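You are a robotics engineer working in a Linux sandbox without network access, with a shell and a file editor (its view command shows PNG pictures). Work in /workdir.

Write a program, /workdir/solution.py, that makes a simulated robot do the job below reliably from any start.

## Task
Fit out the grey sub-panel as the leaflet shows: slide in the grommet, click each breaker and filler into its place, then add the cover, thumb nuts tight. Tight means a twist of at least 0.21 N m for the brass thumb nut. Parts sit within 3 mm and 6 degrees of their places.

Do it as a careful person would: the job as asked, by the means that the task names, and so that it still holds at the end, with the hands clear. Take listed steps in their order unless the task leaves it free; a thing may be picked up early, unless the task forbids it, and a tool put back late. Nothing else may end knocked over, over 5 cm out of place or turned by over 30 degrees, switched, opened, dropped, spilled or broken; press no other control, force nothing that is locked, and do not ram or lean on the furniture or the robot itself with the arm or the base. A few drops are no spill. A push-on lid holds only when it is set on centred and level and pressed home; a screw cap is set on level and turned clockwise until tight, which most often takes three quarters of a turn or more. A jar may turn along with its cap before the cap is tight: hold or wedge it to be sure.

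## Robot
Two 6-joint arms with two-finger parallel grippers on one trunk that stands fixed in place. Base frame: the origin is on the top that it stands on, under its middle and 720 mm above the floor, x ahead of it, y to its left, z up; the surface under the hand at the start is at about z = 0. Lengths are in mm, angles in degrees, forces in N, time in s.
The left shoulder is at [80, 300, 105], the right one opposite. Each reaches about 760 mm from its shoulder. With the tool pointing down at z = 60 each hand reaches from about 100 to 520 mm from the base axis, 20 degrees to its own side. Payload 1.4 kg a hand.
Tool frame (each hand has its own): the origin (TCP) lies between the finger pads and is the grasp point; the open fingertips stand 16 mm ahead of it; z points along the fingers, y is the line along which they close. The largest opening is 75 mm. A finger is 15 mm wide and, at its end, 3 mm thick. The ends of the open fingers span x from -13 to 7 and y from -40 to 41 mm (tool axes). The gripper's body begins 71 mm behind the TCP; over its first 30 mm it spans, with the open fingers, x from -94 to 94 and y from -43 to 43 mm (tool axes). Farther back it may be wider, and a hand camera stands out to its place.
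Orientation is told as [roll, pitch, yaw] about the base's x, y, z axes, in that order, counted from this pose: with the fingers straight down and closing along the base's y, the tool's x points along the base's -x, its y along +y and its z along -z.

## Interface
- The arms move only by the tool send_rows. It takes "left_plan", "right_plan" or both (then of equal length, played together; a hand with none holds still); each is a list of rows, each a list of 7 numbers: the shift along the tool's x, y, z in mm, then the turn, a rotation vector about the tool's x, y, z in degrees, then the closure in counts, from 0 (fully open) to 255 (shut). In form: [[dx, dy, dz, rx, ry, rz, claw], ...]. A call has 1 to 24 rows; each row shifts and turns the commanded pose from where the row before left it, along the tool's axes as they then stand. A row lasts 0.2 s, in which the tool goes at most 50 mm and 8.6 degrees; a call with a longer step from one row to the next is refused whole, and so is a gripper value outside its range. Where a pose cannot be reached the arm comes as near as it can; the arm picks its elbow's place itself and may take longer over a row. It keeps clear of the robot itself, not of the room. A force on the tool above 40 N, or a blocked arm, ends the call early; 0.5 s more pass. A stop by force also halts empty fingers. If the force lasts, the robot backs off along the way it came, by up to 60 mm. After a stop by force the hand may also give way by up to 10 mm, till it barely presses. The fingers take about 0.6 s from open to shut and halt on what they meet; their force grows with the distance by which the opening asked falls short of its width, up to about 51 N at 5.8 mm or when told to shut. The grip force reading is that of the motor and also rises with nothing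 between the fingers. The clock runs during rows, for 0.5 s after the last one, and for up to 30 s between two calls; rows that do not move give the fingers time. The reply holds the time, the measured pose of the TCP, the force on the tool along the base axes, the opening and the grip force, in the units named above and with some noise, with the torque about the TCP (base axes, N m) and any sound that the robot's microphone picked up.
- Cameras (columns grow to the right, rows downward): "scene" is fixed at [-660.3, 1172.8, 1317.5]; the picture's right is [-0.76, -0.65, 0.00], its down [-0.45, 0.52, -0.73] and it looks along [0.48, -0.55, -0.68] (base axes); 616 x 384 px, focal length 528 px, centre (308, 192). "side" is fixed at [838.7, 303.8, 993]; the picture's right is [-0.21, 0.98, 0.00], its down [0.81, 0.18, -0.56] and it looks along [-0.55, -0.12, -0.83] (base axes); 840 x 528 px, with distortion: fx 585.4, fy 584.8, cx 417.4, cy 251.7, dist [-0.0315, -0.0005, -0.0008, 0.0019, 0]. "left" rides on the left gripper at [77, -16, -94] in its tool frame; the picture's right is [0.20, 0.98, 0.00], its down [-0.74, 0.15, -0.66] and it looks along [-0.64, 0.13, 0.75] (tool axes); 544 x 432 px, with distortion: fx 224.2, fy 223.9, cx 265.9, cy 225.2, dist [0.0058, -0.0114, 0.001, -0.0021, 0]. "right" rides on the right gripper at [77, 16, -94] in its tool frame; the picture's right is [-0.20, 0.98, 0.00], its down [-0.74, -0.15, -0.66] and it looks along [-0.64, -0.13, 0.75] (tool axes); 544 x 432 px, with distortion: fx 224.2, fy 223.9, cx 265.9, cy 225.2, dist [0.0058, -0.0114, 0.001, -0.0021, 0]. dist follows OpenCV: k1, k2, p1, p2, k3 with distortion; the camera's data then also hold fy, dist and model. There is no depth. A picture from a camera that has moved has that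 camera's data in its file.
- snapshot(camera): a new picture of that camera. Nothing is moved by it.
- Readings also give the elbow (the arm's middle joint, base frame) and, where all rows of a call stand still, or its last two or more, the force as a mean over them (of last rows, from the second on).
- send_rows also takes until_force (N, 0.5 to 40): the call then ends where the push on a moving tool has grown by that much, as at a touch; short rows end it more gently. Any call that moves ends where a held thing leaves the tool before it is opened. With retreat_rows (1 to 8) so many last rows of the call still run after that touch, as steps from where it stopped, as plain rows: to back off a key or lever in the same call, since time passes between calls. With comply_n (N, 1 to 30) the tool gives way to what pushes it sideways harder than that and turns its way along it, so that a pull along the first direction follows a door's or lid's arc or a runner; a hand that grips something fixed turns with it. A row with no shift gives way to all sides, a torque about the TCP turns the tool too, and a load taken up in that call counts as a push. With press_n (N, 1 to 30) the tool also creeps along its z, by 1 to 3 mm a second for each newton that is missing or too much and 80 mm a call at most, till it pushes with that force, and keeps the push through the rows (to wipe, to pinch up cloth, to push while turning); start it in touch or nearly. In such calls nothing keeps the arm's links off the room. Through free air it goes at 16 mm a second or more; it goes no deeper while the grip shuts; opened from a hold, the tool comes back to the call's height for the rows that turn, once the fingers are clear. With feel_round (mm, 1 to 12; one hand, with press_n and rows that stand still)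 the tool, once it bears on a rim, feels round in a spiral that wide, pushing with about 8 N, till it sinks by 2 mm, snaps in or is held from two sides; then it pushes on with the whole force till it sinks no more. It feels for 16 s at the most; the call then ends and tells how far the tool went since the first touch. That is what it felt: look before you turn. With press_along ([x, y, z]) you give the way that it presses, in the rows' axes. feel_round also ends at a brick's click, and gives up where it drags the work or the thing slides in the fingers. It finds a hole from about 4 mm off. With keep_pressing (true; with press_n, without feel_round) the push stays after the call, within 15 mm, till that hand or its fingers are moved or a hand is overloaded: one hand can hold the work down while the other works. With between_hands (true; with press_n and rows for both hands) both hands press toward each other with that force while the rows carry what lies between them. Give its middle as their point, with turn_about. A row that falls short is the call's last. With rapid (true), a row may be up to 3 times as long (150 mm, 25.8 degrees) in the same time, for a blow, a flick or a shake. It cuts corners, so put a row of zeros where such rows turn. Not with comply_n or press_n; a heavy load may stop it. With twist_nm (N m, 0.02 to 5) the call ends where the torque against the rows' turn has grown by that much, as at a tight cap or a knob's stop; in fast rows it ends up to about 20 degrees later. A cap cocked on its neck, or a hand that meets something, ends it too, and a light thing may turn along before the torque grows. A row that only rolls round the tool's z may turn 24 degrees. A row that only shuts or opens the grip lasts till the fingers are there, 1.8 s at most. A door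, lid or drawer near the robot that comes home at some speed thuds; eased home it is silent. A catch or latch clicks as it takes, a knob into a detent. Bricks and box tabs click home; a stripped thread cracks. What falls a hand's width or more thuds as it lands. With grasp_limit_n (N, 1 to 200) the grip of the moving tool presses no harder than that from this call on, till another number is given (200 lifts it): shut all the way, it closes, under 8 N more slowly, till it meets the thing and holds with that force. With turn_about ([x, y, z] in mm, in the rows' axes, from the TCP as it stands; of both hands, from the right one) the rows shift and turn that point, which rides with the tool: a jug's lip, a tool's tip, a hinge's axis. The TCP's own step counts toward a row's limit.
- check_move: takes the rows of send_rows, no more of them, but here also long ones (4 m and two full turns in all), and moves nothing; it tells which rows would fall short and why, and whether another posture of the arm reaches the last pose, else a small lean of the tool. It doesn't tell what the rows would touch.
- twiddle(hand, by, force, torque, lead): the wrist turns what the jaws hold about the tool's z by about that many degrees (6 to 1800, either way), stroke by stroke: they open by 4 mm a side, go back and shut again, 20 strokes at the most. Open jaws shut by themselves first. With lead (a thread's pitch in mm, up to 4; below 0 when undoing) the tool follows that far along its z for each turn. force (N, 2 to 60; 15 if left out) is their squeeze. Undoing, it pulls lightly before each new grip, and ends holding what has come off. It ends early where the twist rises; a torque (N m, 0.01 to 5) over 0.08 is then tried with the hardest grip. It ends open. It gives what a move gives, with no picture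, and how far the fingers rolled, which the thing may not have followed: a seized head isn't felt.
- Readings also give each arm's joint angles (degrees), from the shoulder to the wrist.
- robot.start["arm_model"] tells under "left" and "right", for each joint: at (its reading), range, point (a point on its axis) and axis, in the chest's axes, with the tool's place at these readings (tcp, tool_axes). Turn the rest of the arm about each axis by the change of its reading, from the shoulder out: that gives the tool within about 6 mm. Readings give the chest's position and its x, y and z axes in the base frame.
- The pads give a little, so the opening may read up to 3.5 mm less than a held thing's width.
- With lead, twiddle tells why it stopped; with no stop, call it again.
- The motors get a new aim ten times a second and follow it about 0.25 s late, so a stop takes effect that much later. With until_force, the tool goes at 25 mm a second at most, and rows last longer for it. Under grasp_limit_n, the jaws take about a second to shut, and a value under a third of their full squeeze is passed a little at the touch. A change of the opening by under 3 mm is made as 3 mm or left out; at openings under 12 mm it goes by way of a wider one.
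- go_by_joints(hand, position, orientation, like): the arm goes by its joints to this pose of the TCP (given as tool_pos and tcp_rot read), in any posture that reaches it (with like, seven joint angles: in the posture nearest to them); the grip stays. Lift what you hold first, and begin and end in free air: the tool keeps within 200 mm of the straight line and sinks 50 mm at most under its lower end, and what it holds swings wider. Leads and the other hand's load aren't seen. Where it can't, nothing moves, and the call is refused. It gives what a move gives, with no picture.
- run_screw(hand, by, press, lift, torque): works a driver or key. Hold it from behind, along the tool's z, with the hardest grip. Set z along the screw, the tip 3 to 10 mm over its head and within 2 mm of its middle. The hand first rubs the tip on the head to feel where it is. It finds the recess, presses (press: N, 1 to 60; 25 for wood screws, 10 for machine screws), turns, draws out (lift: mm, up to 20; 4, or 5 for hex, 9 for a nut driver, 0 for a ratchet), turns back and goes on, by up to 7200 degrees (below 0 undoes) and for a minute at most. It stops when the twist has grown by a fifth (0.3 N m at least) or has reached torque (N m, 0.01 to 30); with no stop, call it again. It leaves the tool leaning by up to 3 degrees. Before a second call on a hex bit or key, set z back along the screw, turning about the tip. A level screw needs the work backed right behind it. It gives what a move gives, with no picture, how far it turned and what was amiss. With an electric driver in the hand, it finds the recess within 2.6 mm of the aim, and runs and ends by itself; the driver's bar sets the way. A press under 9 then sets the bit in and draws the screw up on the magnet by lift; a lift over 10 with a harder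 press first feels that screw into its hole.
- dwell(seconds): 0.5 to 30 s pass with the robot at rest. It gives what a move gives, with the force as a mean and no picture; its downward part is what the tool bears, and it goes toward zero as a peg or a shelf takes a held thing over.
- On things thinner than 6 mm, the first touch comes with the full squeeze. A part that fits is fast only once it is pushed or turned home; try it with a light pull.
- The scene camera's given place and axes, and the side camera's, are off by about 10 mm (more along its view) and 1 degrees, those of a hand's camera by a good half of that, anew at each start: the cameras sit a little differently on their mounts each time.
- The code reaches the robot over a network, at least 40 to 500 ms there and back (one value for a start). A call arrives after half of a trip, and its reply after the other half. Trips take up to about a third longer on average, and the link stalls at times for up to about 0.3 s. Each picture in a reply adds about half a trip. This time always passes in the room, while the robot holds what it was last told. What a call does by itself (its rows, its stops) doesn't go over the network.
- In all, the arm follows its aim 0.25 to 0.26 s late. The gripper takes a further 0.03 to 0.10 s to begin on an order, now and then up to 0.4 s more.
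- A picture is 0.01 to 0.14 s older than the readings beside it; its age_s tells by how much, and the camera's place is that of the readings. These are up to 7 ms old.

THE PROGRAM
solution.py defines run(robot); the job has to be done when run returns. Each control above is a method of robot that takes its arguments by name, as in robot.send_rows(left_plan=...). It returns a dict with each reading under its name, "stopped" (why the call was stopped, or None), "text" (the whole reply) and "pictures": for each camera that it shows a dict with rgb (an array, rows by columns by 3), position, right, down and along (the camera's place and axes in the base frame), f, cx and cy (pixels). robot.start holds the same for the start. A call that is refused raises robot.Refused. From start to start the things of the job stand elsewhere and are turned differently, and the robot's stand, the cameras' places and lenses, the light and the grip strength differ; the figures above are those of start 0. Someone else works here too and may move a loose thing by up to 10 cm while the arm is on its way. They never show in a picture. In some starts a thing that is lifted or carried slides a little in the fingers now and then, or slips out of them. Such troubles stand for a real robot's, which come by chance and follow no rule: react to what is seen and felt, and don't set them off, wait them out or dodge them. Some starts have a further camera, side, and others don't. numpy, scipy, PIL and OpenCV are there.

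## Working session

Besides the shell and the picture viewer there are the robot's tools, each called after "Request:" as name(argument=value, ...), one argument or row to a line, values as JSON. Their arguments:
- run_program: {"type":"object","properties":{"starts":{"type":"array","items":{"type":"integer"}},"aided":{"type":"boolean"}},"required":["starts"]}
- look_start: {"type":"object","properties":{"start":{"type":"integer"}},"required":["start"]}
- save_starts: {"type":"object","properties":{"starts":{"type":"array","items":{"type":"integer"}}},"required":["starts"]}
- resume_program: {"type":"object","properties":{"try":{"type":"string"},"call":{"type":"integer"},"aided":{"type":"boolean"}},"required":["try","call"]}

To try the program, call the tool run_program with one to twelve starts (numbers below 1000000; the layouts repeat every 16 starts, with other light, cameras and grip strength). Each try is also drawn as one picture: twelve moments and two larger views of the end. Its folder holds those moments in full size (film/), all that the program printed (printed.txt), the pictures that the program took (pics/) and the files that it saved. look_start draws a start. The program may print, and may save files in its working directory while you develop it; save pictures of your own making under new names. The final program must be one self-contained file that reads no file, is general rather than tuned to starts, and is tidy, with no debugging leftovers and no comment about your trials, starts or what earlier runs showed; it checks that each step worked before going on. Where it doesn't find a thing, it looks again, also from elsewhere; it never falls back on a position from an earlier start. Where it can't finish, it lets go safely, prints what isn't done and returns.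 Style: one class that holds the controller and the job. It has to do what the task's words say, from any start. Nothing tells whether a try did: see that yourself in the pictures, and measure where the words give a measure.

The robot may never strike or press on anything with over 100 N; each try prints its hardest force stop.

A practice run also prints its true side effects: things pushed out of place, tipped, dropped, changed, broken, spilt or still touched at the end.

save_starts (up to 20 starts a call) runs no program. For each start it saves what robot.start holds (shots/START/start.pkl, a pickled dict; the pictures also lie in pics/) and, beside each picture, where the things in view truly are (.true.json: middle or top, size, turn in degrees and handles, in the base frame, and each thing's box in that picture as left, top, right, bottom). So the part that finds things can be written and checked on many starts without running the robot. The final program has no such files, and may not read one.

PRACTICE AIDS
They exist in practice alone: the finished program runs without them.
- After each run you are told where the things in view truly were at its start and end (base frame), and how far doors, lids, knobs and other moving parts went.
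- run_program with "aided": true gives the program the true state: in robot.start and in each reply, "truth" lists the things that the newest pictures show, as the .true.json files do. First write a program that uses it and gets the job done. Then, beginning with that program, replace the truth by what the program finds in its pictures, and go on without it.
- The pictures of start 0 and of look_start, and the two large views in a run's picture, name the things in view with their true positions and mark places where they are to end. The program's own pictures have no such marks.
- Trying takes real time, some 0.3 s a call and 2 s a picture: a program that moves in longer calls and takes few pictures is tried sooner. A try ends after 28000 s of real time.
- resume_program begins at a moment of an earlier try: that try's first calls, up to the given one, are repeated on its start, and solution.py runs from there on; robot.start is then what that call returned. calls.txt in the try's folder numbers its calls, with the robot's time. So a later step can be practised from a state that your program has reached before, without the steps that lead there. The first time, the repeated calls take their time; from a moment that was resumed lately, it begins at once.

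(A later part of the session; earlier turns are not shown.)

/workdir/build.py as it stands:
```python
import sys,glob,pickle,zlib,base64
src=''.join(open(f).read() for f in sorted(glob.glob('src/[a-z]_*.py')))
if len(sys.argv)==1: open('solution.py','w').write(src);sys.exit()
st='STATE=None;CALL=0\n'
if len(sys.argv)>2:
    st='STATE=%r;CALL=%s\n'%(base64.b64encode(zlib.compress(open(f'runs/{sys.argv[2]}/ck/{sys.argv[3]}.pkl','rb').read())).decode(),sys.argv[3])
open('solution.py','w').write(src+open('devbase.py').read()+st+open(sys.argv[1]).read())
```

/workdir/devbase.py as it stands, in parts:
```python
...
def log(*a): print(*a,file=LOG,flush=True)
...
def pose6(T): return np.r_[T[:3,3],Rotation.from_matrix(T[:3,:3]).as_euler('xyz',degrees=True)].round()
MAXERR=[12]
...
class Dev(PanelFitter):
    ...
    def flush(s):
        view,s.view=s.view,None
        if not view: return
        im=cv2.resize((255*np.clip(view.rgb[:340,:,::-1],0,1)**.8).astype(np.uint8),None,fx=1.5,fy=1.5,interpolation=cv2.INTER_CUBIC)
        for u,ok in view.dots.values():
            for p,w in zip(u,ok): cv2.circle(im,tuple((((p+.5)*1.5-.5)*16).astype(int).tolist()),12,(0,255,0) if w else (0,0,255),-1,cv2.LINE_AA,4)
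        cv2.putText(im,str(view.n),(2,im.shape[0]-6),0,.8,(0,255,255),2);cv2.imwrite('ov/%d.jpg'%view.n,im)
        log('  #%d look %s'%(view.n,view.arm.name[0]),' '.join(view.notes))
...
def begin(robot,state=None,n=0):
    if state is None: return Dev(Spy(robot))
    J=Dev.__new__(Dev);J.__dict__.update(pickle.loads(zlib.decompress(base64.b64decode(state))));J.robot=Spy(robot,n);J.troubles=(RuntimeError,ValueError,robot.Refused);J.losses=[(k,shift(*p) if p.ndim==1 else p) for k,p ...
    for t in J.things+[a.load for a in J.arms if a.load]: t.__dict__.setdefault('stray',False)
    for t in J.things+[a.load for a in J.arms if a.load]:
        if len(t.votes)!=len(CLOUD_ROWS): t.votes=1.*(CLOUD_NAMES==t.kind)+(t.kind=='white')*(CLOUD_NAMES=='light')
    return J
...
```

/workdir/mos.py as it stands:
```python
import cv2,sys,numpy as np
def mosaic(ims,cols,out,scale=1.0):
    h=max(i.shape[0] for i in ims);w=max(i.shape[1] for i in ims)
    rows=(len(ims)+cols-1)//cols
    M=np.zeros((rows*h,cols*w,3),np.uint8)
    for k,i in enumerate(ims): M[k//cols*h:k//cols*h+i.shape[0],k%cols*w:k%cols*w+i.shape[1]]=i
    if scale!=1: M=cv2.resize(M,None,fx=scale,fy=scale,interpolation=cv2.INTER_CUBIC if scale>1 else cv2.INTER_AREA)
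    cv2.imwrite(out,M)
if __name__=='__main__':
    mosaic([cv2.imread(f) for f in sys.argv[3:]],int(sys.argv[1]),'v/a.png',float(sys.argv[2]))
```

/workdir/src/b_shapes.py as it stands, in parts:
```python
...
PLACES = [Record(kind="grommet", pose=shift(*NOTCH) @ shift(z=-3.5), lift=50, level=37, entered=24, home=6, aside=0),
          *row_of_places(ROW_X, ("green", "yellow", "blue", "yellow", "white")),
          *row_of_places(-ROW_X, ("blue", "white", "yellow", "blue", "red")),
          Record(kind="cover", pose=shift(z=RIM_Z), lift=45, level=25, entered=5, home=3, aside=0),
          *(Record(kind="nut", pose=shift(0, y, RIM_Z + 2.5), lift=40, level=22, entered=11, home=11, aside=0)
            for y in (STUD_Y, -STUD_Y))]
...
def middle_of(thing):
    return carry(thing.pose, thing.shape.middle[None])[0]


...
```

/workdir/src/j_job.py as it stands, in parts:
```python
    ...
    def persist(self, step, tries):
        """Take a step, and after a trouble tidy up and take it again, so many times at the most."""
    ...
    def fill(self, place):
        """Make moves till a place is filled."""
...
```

View /workdir/v/f1.png

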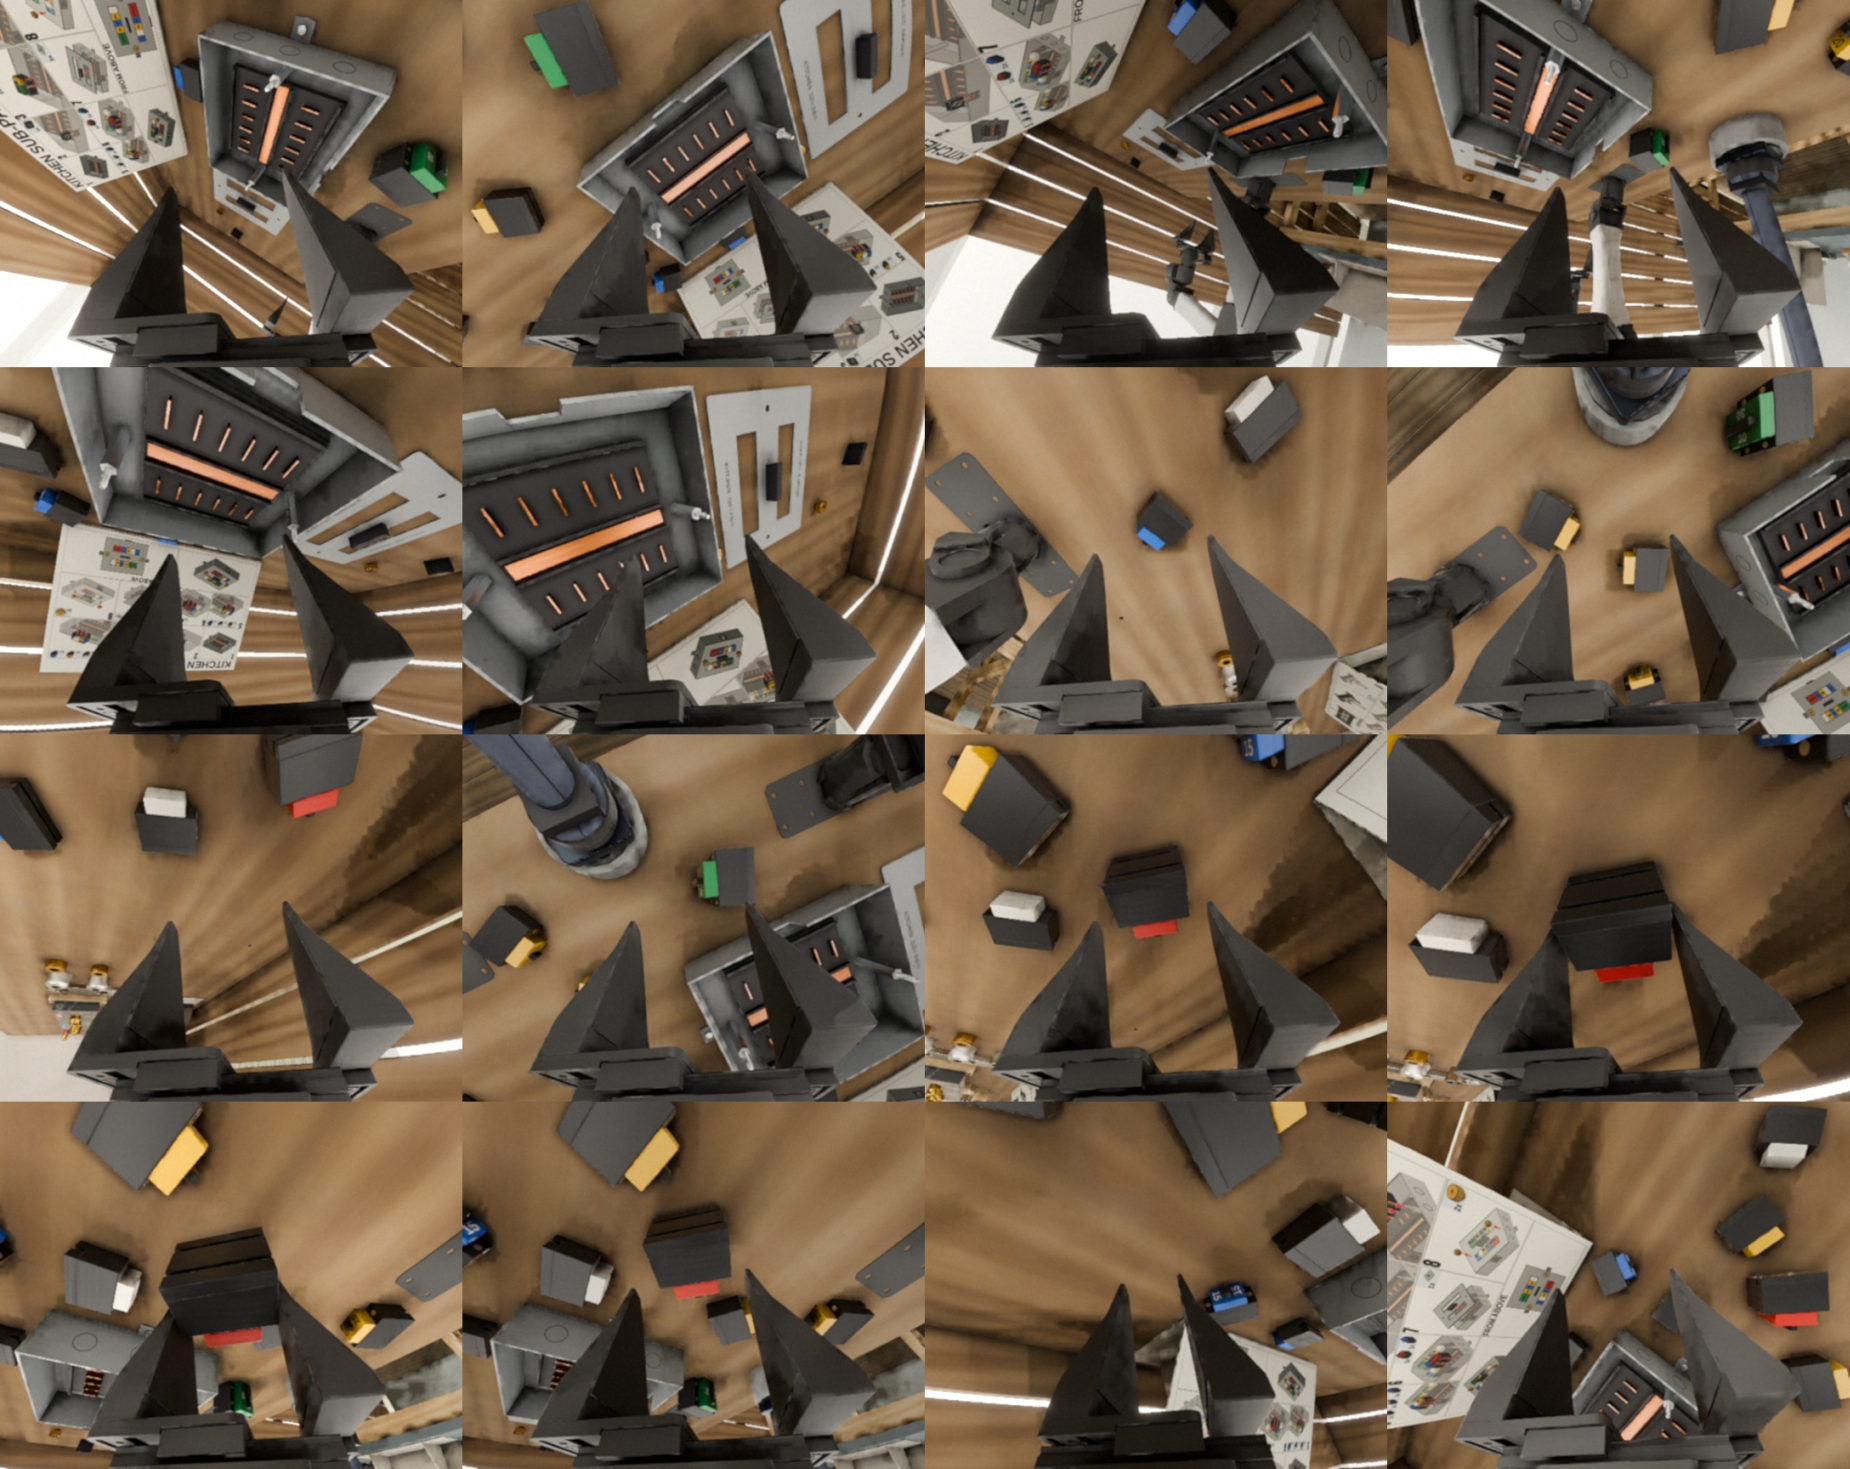

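```bash
cd /workdir && cat src/i_handle.py | sed -n 1,75p; sed -n '/def add/,/def sensitivity/p' src/d_filter.py; sed -n '/^def standards/,/^$/p' src/c_sight.py
```

```text
    # Taking and leaving things.

    def check_load(self, arm):
        """Raise if what the hand held is gone."""
        if arm.load and arm.width < arm.load.width - 7:
            thing, arm.load = arm.load, None
            self.doubt(thing)
            raise RuntimeError(f"the {thing.kind} has slipped out of the fingers")

    def measure_load(self, view):
        """Measure how the held thing lies in the fingers. It is trusted to lie as it did unless it has clearly slid."""
        arm, thing = view.arm, view.arm.load
        tool = self.tool(arm)
        lever = np.eye(6)
        lever[:3, 3:] = np.radians(np.cross(np.eye(3), thing.grip[:3, 3])).T
        lever = np.kron(np.eye(2), tool[:3, :3]) @ lever
        firm, loose = (lever @ np.diag(np.square((slide, 0.4, slide, 0.4, swing, 0.4))) @ lever.T
                       for slide, swing in ((0.15, 0.1), (5, 8)))
        fit, edges = self.fit(view, thing, thing.pose, thing.pose, firm, 3), seen_edges(view, thing, thing.pose, [])
        if not fit:
            return False
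        for start in (thing.pose, rough_align(view, edges, thing.pose, loose, (5, 3.5, 2.5, 2), self.random)):
            slid = self.fit(view, thing, start, thing.pose, loose)
            if slid and slid.share > fit.share + 0.12:
                fit = slid
        if fit.share > 0.45:
            thing.pose, thing.grip = fit.pose, inverse(tool) @ fit.pose
        return fit.share > 0.45

    def take(self, move):
        """Grip a thing, after a last look at it, and lift it."""
        arm, thing, hold = move.arm, move.thing, move.hold
        thing.failures.append(move.choice)
        self.engage(arm)
        self.travel(arm, self.eased(arm, thing.pose @ hold.tool @ shift(z=-BACK_OFF))[0], hold.opening)
        self.look(arm)
        if thing.misses or not any(other is thing for other in self.things):
            raise RuntimeError(f"the {thing.kind} is not where it was")
        self.glide(arm, thing.pose @ hold.tool @ shift(z=-BACK_OFF + 8))
        if self.glide(arm, thing.pose @ hold.tool @ shift(z=-3), until_force=20)["stopped"]:
            self.doubt(thing)
            raise RuntimeError(f"the fingers have met something at the {thing.kind}")
        self.track(self.glance(arm), thing)
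        if self.settle(arm, thing.pose @ hold.tool, 1.2, 4) > 5:
            raise RuntimeError(f"the fingers do not get to the {thing.kind}")
        self.set_fingers(arm, 0)
        if not -5 < arm.width - hold.width < 2.5:
            self.doubt(thing)
            self.set_fingers(arm, hold.opening)
            raise RuntimeError(f"the fingers do not hold the {thing.kind} as they should")
        thing.width, thing.grip = arm.width, centred(inverse(self.tool(arm)) @ thing.pose, inverse(hold.tool))
        self.forget(thing)
        arm.load = thing
        self.glide(arm, shift(z=LIFT) @ self.tool(arm))

    def tool_for(self, arm, pose):
        """The tool's pose that brings its load to this one."""
        return pose @ inverse(arm.load.grip)

    def bring(self, arm, pose, lift):
        """Carry the load to a place above a pose, and look how it lies in the fingers there."""
        above = self.eased(arm, shift(z=lift) @ self.tool_for(arm, pose))[0]
        if np.isnan(above).any():
            raise RuntimeError(f"the {arm.name} arm cannot reach")
        self.travel(arm, above)
        self.measure_load(self.look(arm))

    def check_room(self, arm, pose):
        """Raise if the load has slid so that the hand can't leave it at this pose."""
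        joints = self.joints_for(arm, self.tool_for(arm, pose)[None])
        if self.slack(arm, joints)[0] < -1 or self.clearance(arm, joints, arm.width + 6, self.obstacles(None))[0] < -2:
            raise RuntimeError(f"the {arm.load.kind} lies badly in the fingers")

    def press(self, arm, force, count, steps=0):
    def add(self, arm, kind, pose, doubt):
        """Enter a thing that rests where the arm has seen or left it; its x, y and yaw join the filter."""
        taken = {thing.states[0] for thing in self.things}
        states = np.arange(3) + next(i for i in itertools.count(self.arms[-1].states[-1] + 1, 3) if i not in taken)
        self.entered += 1
        thing = Record(number=self.entered, kind=kind, shape=SHAPES[kind], pose=pose, states=states, sightings=0, misses=0,
                       seen_from=np.zeros(3), votes=np.zeros(len(CLOUD_ROWS)), failures=[], stray=False)
        self.covariance = np.pad(self.covariance, (0, max(0, states[-1] + 1 - len(self.covariance))))
        self.covariance[states] = self.covariance[:, states] = 0
        self.covariance[states, states] = np.square(doubt)
        ties = np.eye(len(self.covariance))
        ties[states] = 2 * ties[states] - self.sensitivity(arm, thing, pose)[[0, 1, 5]]
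        self.covariance = ties @ self.covariance @ ties.T
        self.things.append(thing)
        return thing

    def forget(self, thing):
        self.things = [other for other in self.things if other is not thing]

    def doubt(self, thing):
        """A thing may have moved: it has to be found anew, beginning where it was."""
        thing.misses += 1
        self.losses = [(kind, pose) for kind, pose in self.losses if kind != thing.kind or norm((pose - thing.pose)[:3, 3]) > 60]
        self.losses.append((thing.kind, thing.pose))

    def sensitivity(self, arm, thing, pose):
def standards(thing):
    """What a fit needs to be believed: the share of its edges that agree, in all and in its weakest direction, and the
    share of the thing that is in the picture; more is asked the first time. Last, a fit's own error in place and turn."""
    first, later, floor = {"panel": ((0.5, 0.2, 0.2), (0.5, 0.2, 0.2), (0.15, 0.04)),
                           "cover": ((0.65, 0.45, 0.45), (0.52, 0.38, 0.2), (0.8, 0.5)),
                           "leaflet": ((0.75, 0.5, 0.15), (0.65, 0.4, 0.15), (6, 2)),
                           }.get(thing.kind, ((0.45, 0.21, 0.75), (0.45, 0.21, 0.55), (1.0, 1.0)))
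    return Record(**dict(zip(("share", "support", "showing"), later if thing.sightings else first)), floor=floor)
```

```bash
cd /workdir && python3 mos.py 4 0.85 runs/046_start2077/pics/{118,120,123,125,127,129,132,134,137,139,142,145,149,152,157,164}_right.png && cp v/a.png v/f1.png
```

```text
(no output)
```

View /workdir/v/f1.png

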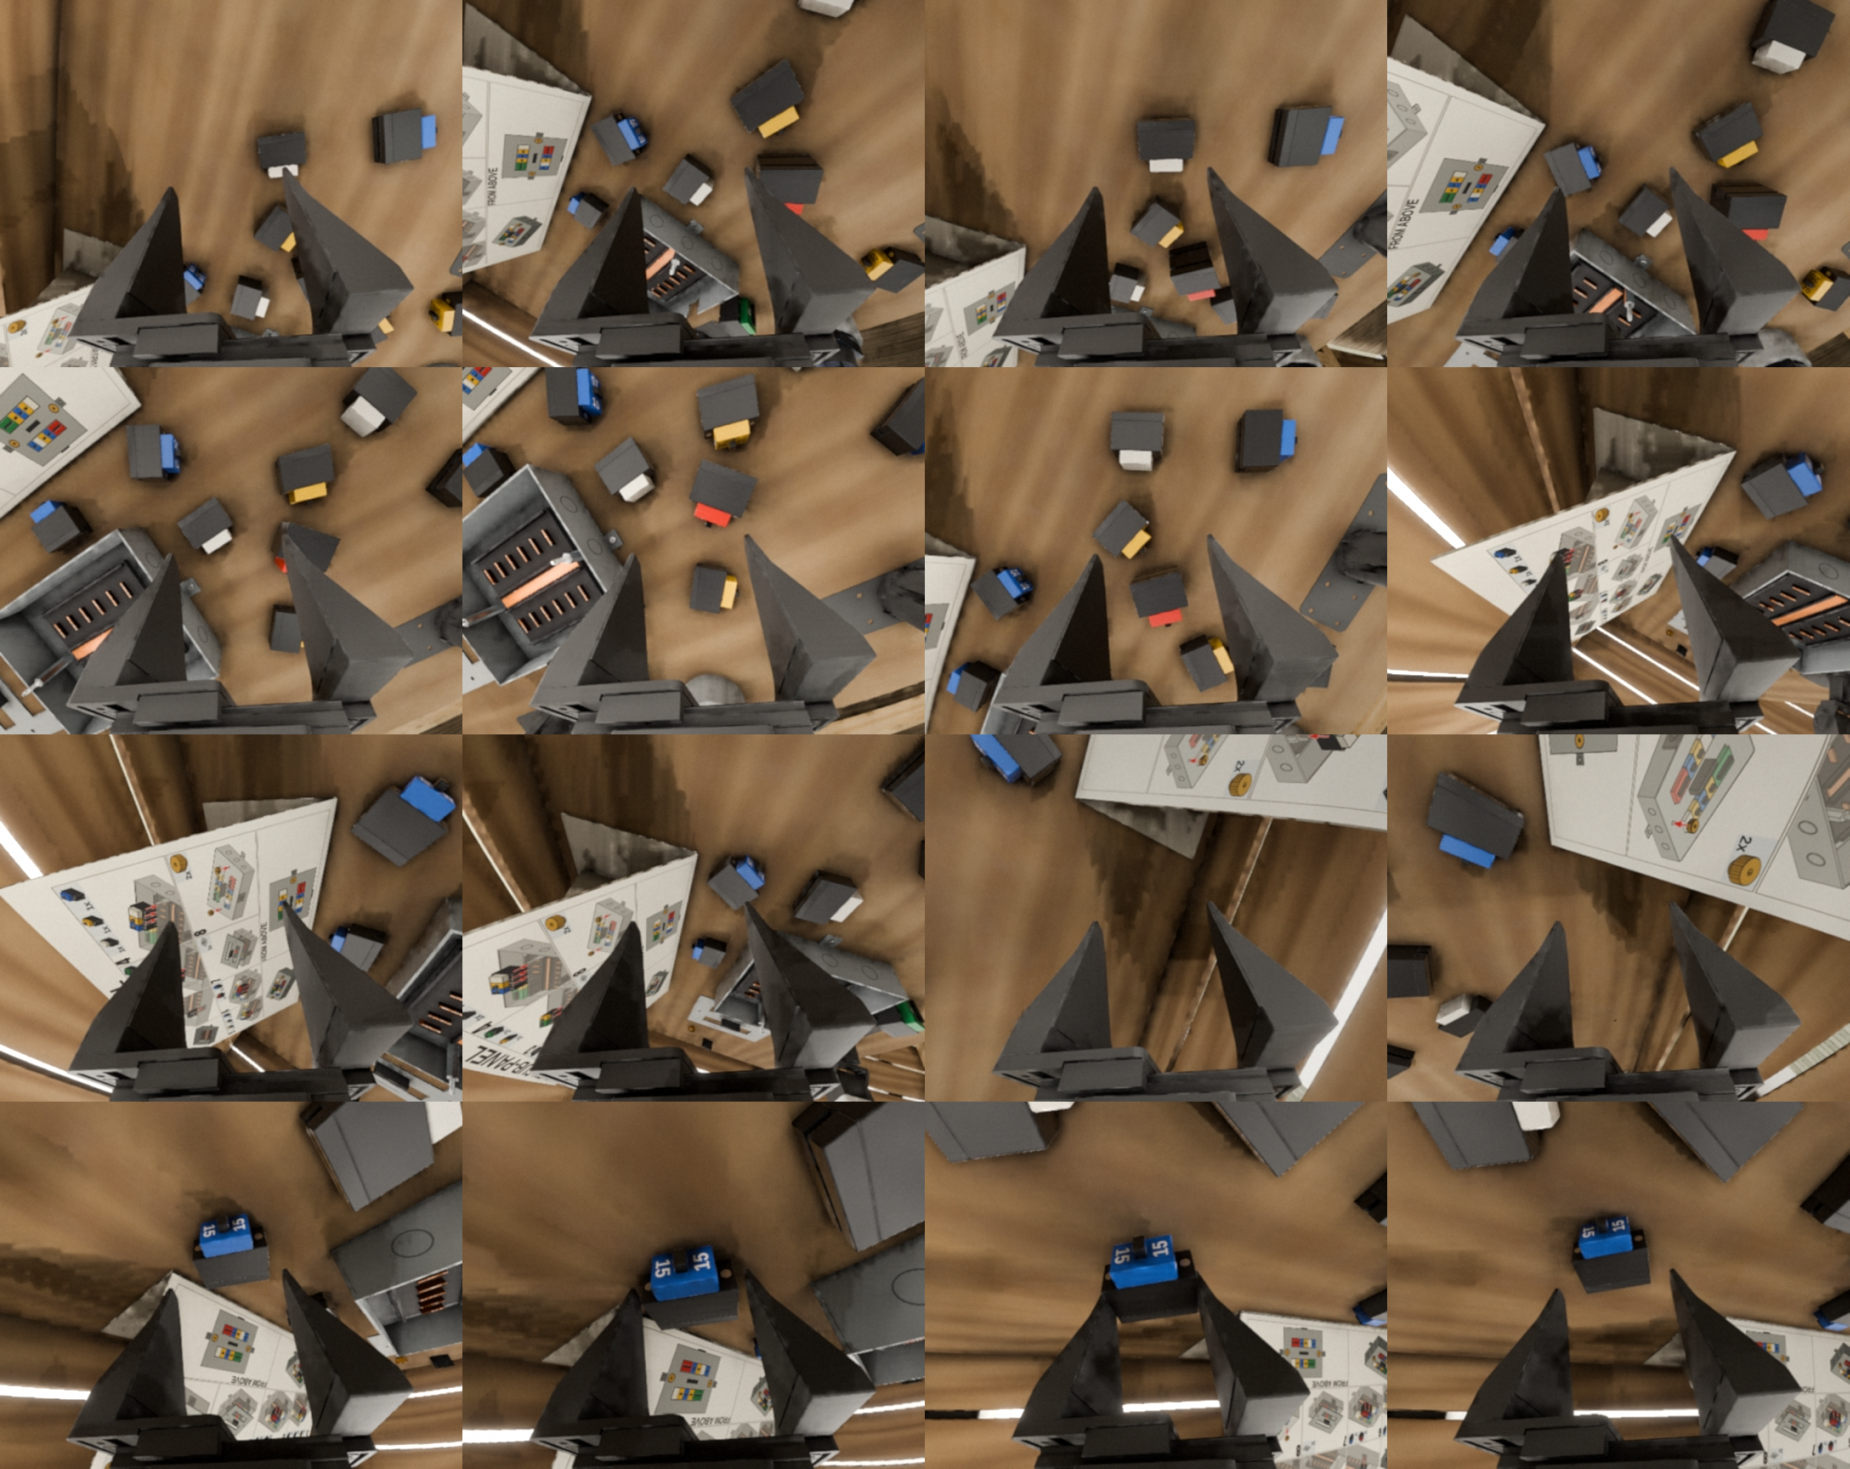

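View /workdir/v/f2.png

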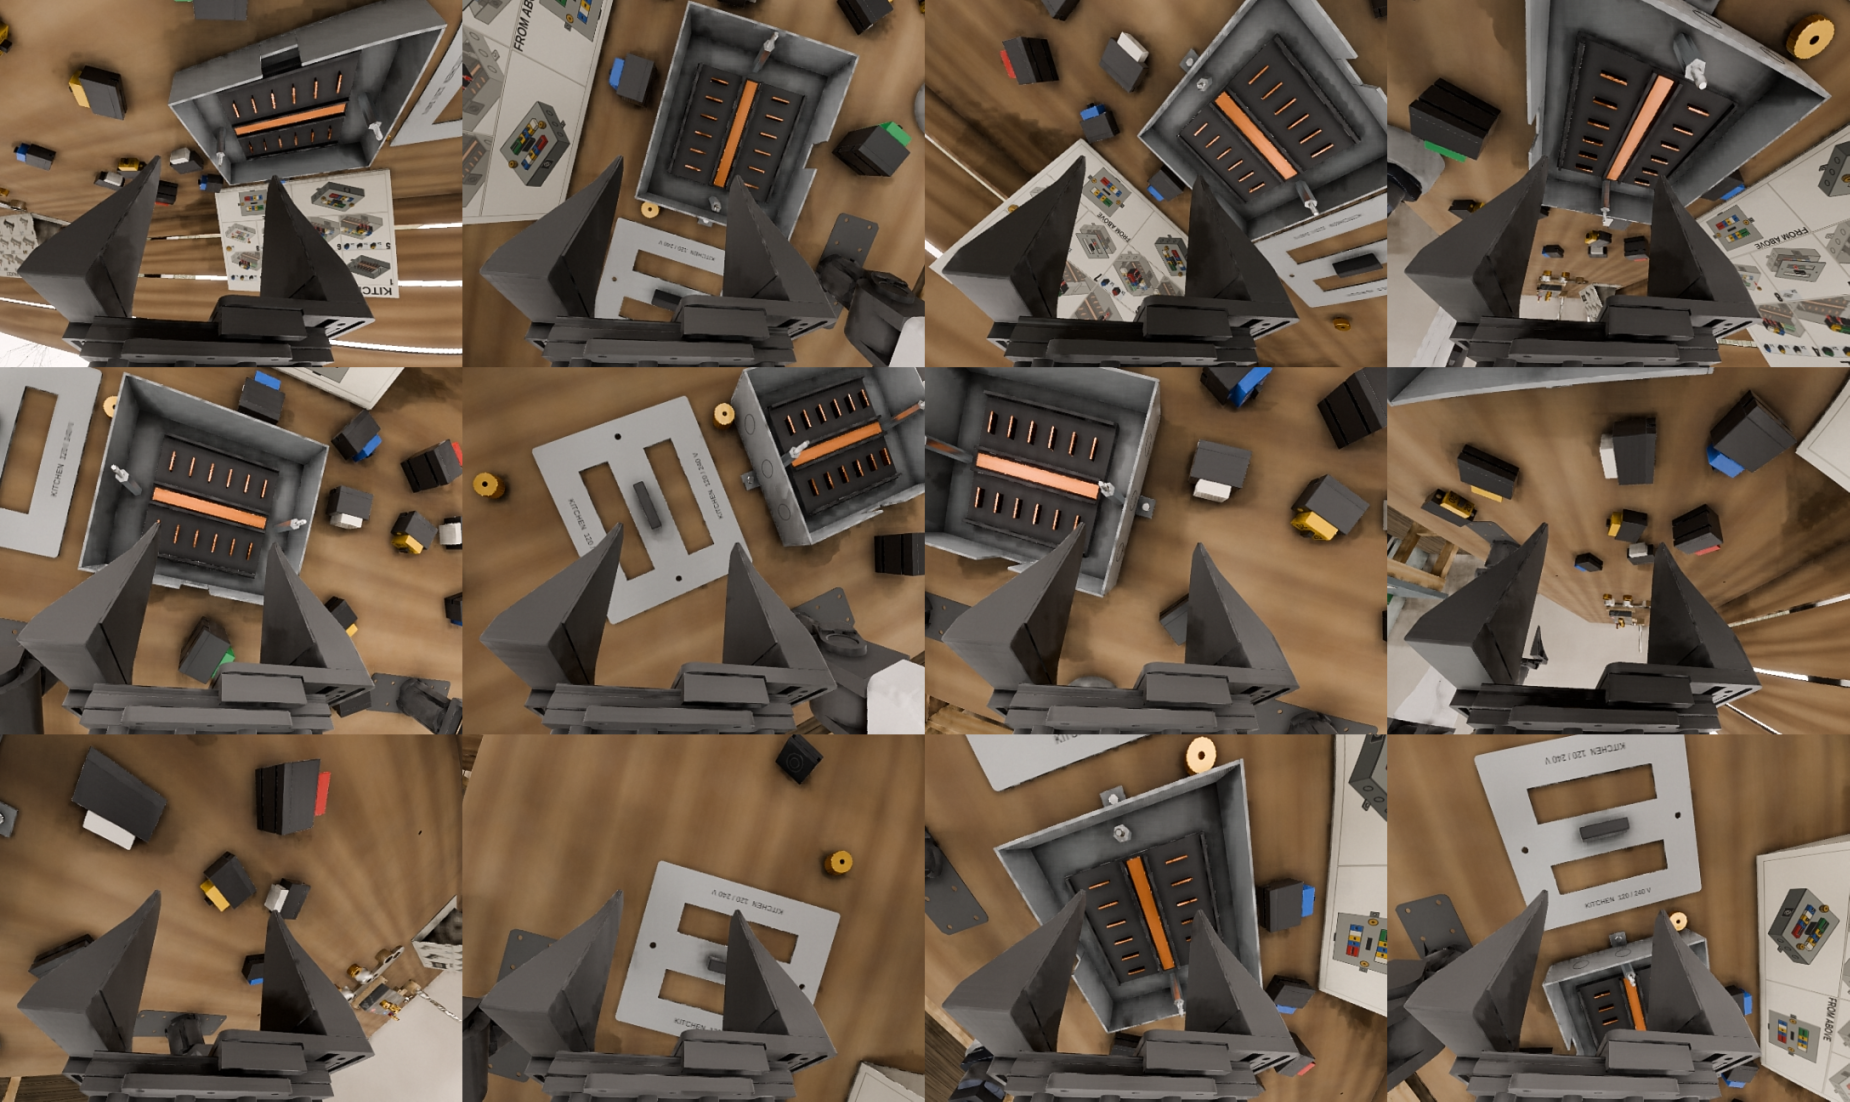

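```bash
cd /workdir && cat > x12.py <<'EOF'
def run(robot):
    J=begin(robot,STATE,CALL);MAXERR[0]=5
    def show():
        for t in J.things: log('   THING',t.kind,t.number,middle_of(t).round(),pose6(t.pose),t.sightings,t.misses,t.stray)
    try:
        J.persist(J.survey,3);show()
        J.persist(lambda:J.fill(PLACES[0]),4)
    except Exception: J.flush();log(traceback.format_exc());print('FAILED',end=' ')
    show();print('done',J.done,'calls',J.robot.n)
EOF
python3 build.py x12.py; cat src/c_stray.py | sed -n '/^def stray_trials/,$p'; sed -n '/^def weigh/,/^def stray_trials/p' src/c_stray.py; sed -n '/^TUMBLES/,/^$/p' src/b_shapes.py; grep -n -i -A4 "leaflet" src/b_shapes.py | head -40
```

```text
def stray_trials(clues, kind, surface, last, reach, random):
    """Random poses of a thing's middle near its last one, turned the less the larger the thing is.

    Most have a bit of its material where the views agree on that colour."""
    form = SHAPES[kind]
    material, last = NUMBER.get(kind, form.material[0]), last @ shift(*form.middle)
    cells = np.transpose(grid(*(last[:2, 3:] + np.arange(-reach, reach, 6.0)), np.arange(5, 110, 6.0)))
    votes = np.zeros(len(cells))
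    for clue in clues:
        row, column, shows = spot_in(clue, carry(inverse(clue.view.camera), cells))
        votes += clue.gain[row // 3, column // 3, material] * shows
    odds = votes.clip(1e-3) ** 3
    poses = shift(*random.choice(cells, 16000, p=odds / odds.sum()).T)
    poses[:, :3, :3] = Rotation.from_rotvec(random.normal(size=(len(poses), 3)) * (75 / form.radius) ** 2).as_matrix() @ last[:3, :3]
    poses = poses @ shift(*-random.choice(surface.faces[surface.materials == material], len(poses)).T)
    nearby = np.exp(-(4 * norm(cells[:, :2] - last[:2, 3]) / reach) ** 2)
    poses[::3, :3, 3] = random.choice(cells, len(poses[::3]), p=nearby / nearby.sum())
    return np.r_[[last], poses]


def stray_pose(clues, kind, last, reach, things, random):
    """The pose in which a thing, lying among the others near its last pose, best explains the clues; and their weights there."""
    form, surface = SHAPES[kind], skin(SHAPES[kind])
    scale = np.repeat((form.radius**0.5 / 6, 15 / form.radius**0.5), 3)
    trials = stray_trials(clues, kind, surface, last, reach, random)[:, None]
    for keep, step in ((200, 5), (100, 4), (60, 3), (40, 3), (30, 2), (20, 2), (12, 1.5), (8, 1), (4, 1), (2, 0.7), (1, 0.4), (1, 0)):
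        parts = np.array_split(trials.reshape(-1, 4, 4), 1 + trials.size // 8000)
        scores = np.concatenate([(1, 2, 0) @ weigh(clues, surface, part, step < 1.5) for part in parts]).reshape(len(trials), -1)
        scores -= (norm(trials[..., :2, 3] - last[:2, 3]) / 120) ** 2
        best = np.argsort(-scores.max(1))[:4 * keep]
        poses, scores = trials[best, scores[best].argmax(1)], scores[best].max(1)
        points = carry(poses @ shift(*-form.middle), form.hull)
        gap = np.minimum(room_around(points, 0, things), points[..., Z]).min(1)
        buried = room_around(poses[:, :3, 3], 0, things) < -step
        best = np.argsort((np.abs(gap) - 3 - 2 * step).clip(0) + 20 * buried - scores)[:keep]
        twists = random.normal(size=(min(2400 // keep, 200), 6)) * scale * step
        flips = random.choice(np.array([UPRIGHT, UPSIDE_DOWN, DOWN]), len(twists), p=(1, 0, 0) if kind == "cover" else (0.7, 0.15, 0.15))
        trials = np.array([np.r_[[pose], nudge(pose, twists) @ flips] for pose in poses[best]])
    colour, edges, showing = weigh(clues, surface, trials[0, :1], True)[:, 0]
    return Record(pose=trials[0, 0] @ shift(*-form.middle), colour=colour, edges=edges, showing=showing, gap=gap[best[0]])
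def weigh(clues, surface, poses, sharp):
    """For each pose, summed over the views: the gain in colour, the share of the edges met, and the share that shows."""
    totals = np.zeros((3, len(poses)))
    for clue in clues:
        local = np.float32(inverse(clue.view.camera) @ poses)
        side = (np.einsum("nij,ni->nj", local[:, :3, :3], local[:, :3, 3]) @ SIDES.T).argmin(1)
        row, column, shows = spot_in(clue, carry(local, surface.faces))
        areas = shows * surface.areas[side]
        colour = clue.gain[row // 3, column // 3, surface.materials]
        points, along = carry(local, surface.edges[:, :3]), surface.edges[:, 3:] @ np.swapaxes(local[:, :3, :3], 1, 2)
        along = along[..., :2] * points[..., Z:] - points[..., :2] * along[..., Z:]
        row, column, shows = spot_in(clue, points)
        met = clue.edges[sharp][bearing_of(along[..., ::-1] * (-1, 1)), row, column]
        totals += (colour * areas).sum(1), (met * shows * surface.lengths[side]).sum(1), areas.sum(1)
    return totals


def stray_trials(clues, kind, surface, last, reach, random):
TUMBLES = {**{colour: [(UPRIGHT, 1), (ON_SIDE, 1), (ON_END, 0)] for colour in POLES},
           "white": [(UPRIGHT, 1), (ON_SIDE, 1), (ON_END, 0), (UPSIDE_DOWN, 0)], "grommet": [(UPRIGHT, 1)],
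           "nut": [(UPRIGHT, 1), (ON_SIDE, 0), (UPSIDE_DOWN, 0)], "cover": [(UPRIGHT, 1)], "leaflet": [(UPRIGHT, 1)]}

172:    "leaflet": shape([("paper", (0, 3), about(210), (0, 301), shift(z=3) @ turn(Y, 30))]),
173-}
174-
175-
176-# The ways in which each kind can rest, and whether they are usual.
--
180:           "nut": [(UPRIGHT, 1), (ON_SIDE, 0), (UPSIDE_DOWN, 0)], "cover": [(UPRIGHT, 1)], "leaflet": [(UPRIGHT, 1)]}
181-
182-# Left leaning like this, a thing rights itself; so the hand need not lean as far to turn it over.
183-LEANS = {"nut": [turn(X, 15), turn(X, 105)]}
184-
--
274:# What the leaflet shows, in its order. A part comes in from the height lift, is aimed at the height level
275-# is in below the height entered, and home below the height home.
276-PLACES = [Record(kind="grommet", pose=shift(*NOTCH) @ shift(z=-3.5), lift=50, level=37, entered=24, home=6, aside=0),
277-          *row_of_places(ROW_X, ("green", "yellow", "blue", "yellow", "white")),
278-          *row_of_places(-ROW_X, ("blue", "white", "yellow", "blue", "red")),
--
282:INVENTORY = [place.kind for place in PLACES] + ["leaflet"]
283-
284-
285-def middle_of(thing):
286-    return carry(thing.pose, thing.shape.middle[None])[0]
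```

Request:
run_program(
  starts=[2077],
  aided=true,
)

```text
start 2077: the program ran to its end; ended at 226 s after 111 calls; force stops 0; side effects: none; picture: runs/047_start2077/film.png
truly, at the start (base frame, mm): black cable grommet middle [319.0, 695.0, 17.0], turned 154.0 degrees; grey panel cover middle [310.0, 425.0, 13.0], turned 0.0 degrees; green double breaker middle [105.0, 99.0, 25.0], turned -110.0 degrees; yellow single breaker middle [340.0, -197.0, 12.0], turned 162.0 degrees; blue single breaker middle [466.0, 107.0, 12.0], turned -2.0 degrees; yellow single breaker middle [171.0, -93.0, 12.0], turned -127.0 degrees; white blank filler middle [374.0, -301.0, 12.0], turned -68.0 degrees; blue single breaker middle [238.0, -362.0, 12.0], turned -155.0 degrees; white blank filler middle [352.0, -67.0, 12.0], turned 2.0 degrees; yellow single breaker middle [66.0, -146.0, 12.0], turned 23.0 degrees; blue single breaker middle [461.0, -60.0, 12.0], turned -121.0 degrees; red double breaker middle [462.0, -198.0, 25.0], turned -45.0 degrees; brass thumb nut middle [385.0, 284.0, 9.0], turned -85.0 degrees; brass thumb nut middle [406.0, 591.0, 9.0], turned -64.0 degrees; leaflet middle [620.0, 136.0, 133.0], turned -90.0 degrees
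truly, at the end (base frame, mm): black cable grommet middle [189.0, 141.0, 39.0], turned 89.0 degrees; grey panel cover middle [310.0, 425.0, 13.0], turned 0.0 degrees; green double breaker middle [105.0, 99.0, 25.0], turned -110.0 degrees; yellow single breaker middle [340.0, -197.0, 12.0], turned 162.0 degrees; blue single breaker middle [466.0, 107.0, 12.0], turned -2.0 degrees; yellow single breaker middle [171.0, -93.0, 12.0], turned -127.0 degrees; white blank filler middle [374.0, -301.0, 12.0], turned -68.0 degrees; blue single breaker middle [238.0, -362.0, 12.0], turned -155.0 degrees; white blank filler middle [352.0, -67.0, 12.0], turned 2.0 degrees; yellow single breaker middle [66.0, -146.0, 12.0], turned 23.0 degrees; blue single breaker middle [461.0, -60.0, 12.0], turned -121.0 degrees; red double breaker middle [462.0, -198.0, 25.0], turned -45.0 degrees; brass thumb nut middle [385.0, 284.0, 9.0], turned -85.0 degrees; brass thumb nut middle [406.0, 591.0, 9.0], turned -64.0 degrees; handle dome middle [245.0, -805.0, 16.0], turned -90.0 degrees; leaflet middle [620.0, 136.0, 133.0], turned -90.0 degrees
done 1 calls 111
```

```bash
cd /workdir && cat src/d_filter.py | sed -n '1,75p;/def absorb/,$p'; cat runs/046_start2077/pics/083_right.json; grep -n "THING\|CK" runs/047_start2077/log.txt | head -40; ls runs/047_start2077/ck
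```

```text
class PanelFitter:
    """The controller and the job."""

    def __init__(self, robot):
        self.robot = robot
        self.troubles = (RuntimeError, ValueError, robot.Refused)
        self.random = np.random.default_rng(0)
        self.things = []
        self.entered = 0
        self.panel = None
        self.working = None
        self.done = 0
        self.clicked = False
        self.losses = []
        self.covariance = np.diag(np.r_[TRUNK_ERRORS, ARM_ERRORS, ARM_ERRORS] ** 2)
        self.trunk_errors = np.zeros(3)
        self.arms = [Record(name=name, side=side, states=3 + np.arange(len(ARM_ERRORS)) + i * len(ARM_ERRORS),
                            errors=np.zeros(len(ARM_ERRORS)), joints=None, claw=0, load=None, spheres=arm_spheres(side),
                            lens=robot.start["pictures"][name], grey=np.zeros(3), finger_looks=0, panel_looks=0)
                     for i, (name, side) in enumerate((("right", -1), ("left", 1)))]
        self.read(robot.start)
        for arm in self.arms:
            arm.given_mount = inverse(chain(arm.side, arm.joints)[6]) @ camera_pose(arm.lens)

    # What is known of the arms and the things: one Kalman filter.

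    def read(self, reply):
        """Take in a reply's readings. Joints that have moved have new play."""
        self.clicked |= "snap" in reply.get("text", "")
        for arm in self.arms:
            roll, pitch, yaw = reply[arm.name + "_tcp_rot"]
            tool = shift(*reply[arm.name + "_tool_pos"]) @ turn(Z, yaw) @ turn(Y, pitch) @ turn(X, roll) @ DOWN
            joints = solve_joints(arm.side, tool)
            if arm.joints is not None:
                kept, play = np.exp(-norm(joints - arm.joints) / 25 - np.abs(joints - arm.joints) / 10), arm.states[PLAY]
                arm.errors[PLAY] *= kept
                self.covariance[play] *= kept[:, None]
                self.covariance[:, play] *= kept
                self.covariance[play, play] += ARM_ERRORS[PLAY] ** 2 * (1 - kept**2)
            arm.joints, arm.width = joints, reply[arm.name + "_grip_width"]
            arm.force, arm.moment = np.array(reply[arm.name + "_contact_force"]), np.array(reply[arm.name + "_moment"])
            if arm.load:
                arm.load.pose = self.tool(arm) @ arm.load.grip

    def trunk(self):
        height, roll, pitch = self.trunk_errors
        return shift(z=height) @ turn(X, roll) @ turn(Y, pitch)

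    def links(self, arm, joints=None):
        """Where the arm's links and its tool truly are at these readings, by default the present ones."""
        joints = arm.joints if joints is None else joints
        bias = (error_terms(arm.side, joints) * arm.errors[JOINT_ERRORS].reshape(4, 6)).sum(-2)
        links = self.trunk() @ chain(arm.side, joints + bias)
        links[..., 6, :, :] = links[..., 6, :, :] @ shift(*arm.errors[HAND_ERROR])
        return links

    def joints_for(self, arm, tool):
        """The readings at which the tool truly has these poses."""
        true = solve_joints(arm.side, inverse(self.trunk()) @ tool @ shift(*-arm.errors[HAND_ERROR]))
        return true - (error_terms(arm.side, true - arm.errors[:6]) * arm.errors[JOINT_ERRORS].reshape(4, 6)).sum(-2)

    def tool(self, arm):
        return self.links(arm)[6]

    @staticmethod
    def mount(arm):
        return nudge(arm.given_mount, arm.errors[MOUNT_ERROR])

    def add(self, arm, kind, pose, doubt):
        """Enter a thing that rests where the arm has seen or left it; its x, y and yaw join the filter."""
        taken = {thing.states[0] for thing in self.things}
        states = np.arange(3) + next(i for i in itertools.count(self.arms[-1].states[-1] + 1, 3) if i not in taken)
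        self.entered += 1
    def absorb(self, view, thing, fit, floor):
        """Correct the filter by the fit of a thing, or with none of the fingers; floor is a fit's own error."""
        arm, before = view.arm, view.camera
        softening = np.linalg.inv(np.eye(6) + fit.information @ np.diag(np.repeat(floor, 3) ** 2))
        information, evidence = softening @ fit.information, softening @ fit.evidence
        change = np.zeros(len(self.covariance))
        for _ in range(3):
            moved = view.camera @ inverse(before)
            axes, seen = np.kron(np.eye(2), moved[:3, :3]), moved @ fit.pose
            slopes = axes.T @ self.sensitivity(arm, thing, seen)
            miss = axes.T @ twist_between(thing.pose if thing else self.tool(arm), seen) + slopes @ change
            reach = self.covariance @ slopes.T
            gain = reach @ np.linalg.inv(np.eye(6) + information @ slopes @ reach)
            step = gain @ (information @ miss + evidence) - change
            change += step
            self.trunk_errors += step[:3]
            for other in self.arms:
                other.errors += step[other.states]
            for other in self.things:
                x, y, yaw = step[other.states]
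                other.pose = nudge(other.pose, (x, y, 0, 0, 0, yaw))
            view.camera = self.tool(arm) @ self.mount(arm)
        if arm.load:
            arm.load.pose = self.tool(arm) @ arm.load.grip
        self.covariance -= gain @ information @ reach.T
        self.covariance = (self.covariance + self.covariance.T) / 2

    # Looking.

    def view_of(self, arm, picture):
        """A hand camera's picture, white-balanced on the grey fingers, which also tell how it is mounted."""
        rgb = picture["rgb"].astype(np.float32) / 255
        mask = hand_mask(picture, arm.side, arm.width, self.mount(arm))
        arm.grey += np.median(rgb[cv2.erode(1 - mask, np.ones((31, 31))) > 0], 0) + 0.01
        rgb *= arm.grey.mean() / arm.grey
        view = Record(arm=arm, lens=picture, rgb=rgb, colour=rgb @ OPPONENTS.T, clear=np.ones_like(mask),
                      camera=self.tool(arm) @ self.mount(arm), others=[self.body(other) for other in self.arms if other is not arm])
        view.brightness = table_brightness(view.colour)
        if arm.finger_looks < 4 and arm.width > OPEN_WIDTH - 1:
            self.fit_fingers(view)
        view.clear = hand_mask(picture, arm.side, arm.width, self.mount(arm))
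        return view

    def fit_fingers(self, view):
        arm, rows = view.arm, []
        for corners in finger_outline(arm.side, arm.width):
            for start, end in zip(corners, corners[1:]):
                count = max(2, int(norm(end - start) / 2.5))
                rows += [(*(start + (end - start) * (i + 0.5) / count), *(start - end) / norm(end - start), 0.6, 0.8, 0)
                         for i in range(count)]
        edges, tool = np.array(rows), self.tool(arm)
        slopes = self.sensitivity(arm, None, tool)
        spread = slopes @ self.covariance @ slopes.T
        start = tool if arm.finger_looks else rough_align(view, edges, tool, 2 * spread, (5, 3, 2), self.random)
        fit = align(view, edges, start, tool, spread, (4, 3, 2, 2))
        if fit.share > 0.55:
            self.absorb(view, None, fit, (0.3, 0.1))
            arm.finger_looks += 1
        return fit
{"position": [361.4, -193.5, 223.9], "right": [0.8687, 0.4853, 0.0989], "down": [0.1984, -0.5239, 0.8283], "along": [0.4539, -0.7, -0.5515], "f": 224.2, "cx": 265.9, "cy": 225.2, "fy": 223.9, "dist": [0.0058, -0.0114, 0.001, -0.0021, 0], "model": "radial", "age_s": 0.023}61:   THING panel 4 [285. 142.  38.] [285. 142.   0.   0.   0.   0.] 15 0 False
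62:   THING yellow 5 [163. -93.  12.] [181. -68.  12.  90.  -0. -37.] 3 0 False
63:   THING yellow 6 [  59. -147.   12.] [  31. -159.   12.   90.   -0.  114.] 2 0 False
64:   THING green 7 [ 96. 100.  25.] [106. 129.  25.  90.  -0. -20.] 5 0 False
65:   THING white 8 [344. -64.  12.] [371. -63.  12.  90.  -0. -87.] 6 0 False
66:   THING blue 9 [456. 110.  12.] [425. 111.  12.  90.   0.  89.] 7 0 False
67:   THING cover 10 [299. 428.  13.] [299. 428.   0.   0.   0. -90.] 7 0 False
68:   THING leaflet 13 [592. 139. 131.] [515. 140.  -2.   0.   0.  -0.] 5 0 False
69:   THING nut 14 [374. 286.   9.] [374. 286.   0.   0.   0.  14.] 3 0 False
70:   THING grommet 23 [305. 697.  17.] [305. 697.   0.   0.   0.  65.] 2 0 False
71:   THING nut 24 [393. 594.   9.] [ 393.  594.    0.    0.    0. -107.] 2 0 False
72:   THING red 31 [ 456. -196.   25.] [ 434. -175.   25.   90.    0.   45.] 2 0 False
73:   THING white 32 [ 367. -300.   12.] [ 378. -325.   12.   90.    0. -158.] 2 0 False
74:   THING yellow 33 [ 333. -195.   12.] [ 362. -205.   12.   90.    0. -108.] 3 0 False
75:   THING blue 34 [454. -57.  12.] [470. -31.  12.  90.   0. -31.] 2 0 False
76:   THING blue 36 [ 231. -361.   12.] [ 259. -348.   12.   90.   -0.  -65.] 2 0 False
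78:CK 61 advance 0 grommet missing [] t150 cpu 15
164:   THING panel 4 [283. 142.  38.] [285. 142.   0.   0.   0.   0.] 16 0 False
165:   THING yellow 5 [163. -93.  12.] [181. -68.  12.  90.  -0. -37.] 3 0 False
166:   THING yellow 6 [  59. -147.   12.] [  31. -159.   12.   90.   -0.  114.] 2 0 False
167:   THING green 7 [ 96. 100.  25.] [106. 128.  25.  90.  -0. -20.] 6 0 False
168:   THING white 8 [344. -65.  12.] [371. -63.  12.  90.  -0. -87.] 7 0 False
169:   THING blue 9 [456. 110.  12.] [425. 111.  12.  90.   0.  89.] 8 0 False
170:   THING cover 10 [299. 427.  13.] [299. 427.   0.   0.   0. -90.] 8 0 False
171:   THING leaflet 13 [592. 140. 131.] [515. 140.  -2.   0.   0.  -0.] 5 0 False
172:   THING nut 14 [374. 287.   9.] [374. 287.   0.   0.   0.  14.] 3 0 False
173:   THING nut 24 [393. 594.   9.] [ 393.  594.    0.    0.    0. -107.] 2 0 False
174:   THING red 31 [ 456. -196.   25.] [ 434. -175.   25.   90.    0.   45.] 2 0 False
175:   THING white 32 [ 368. -300.   12.] [ 378. -325.   12.   90.    0. -158.] 2 0 False
176:   THING yellow 33 [ 333. -195.   12.] [ 362. -205.   12.   90.    0. -108.] 3 0 False
177:   THING blue 34 [454. -57.  12.] [470. -31.  12.  90.  -0. -31.] 2 0 False
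178:   THING blue 36 [ 231. -361.   12.] [ 259. -348.   12.   90.    0.  -65.] 2 0 False
61.pkl
```

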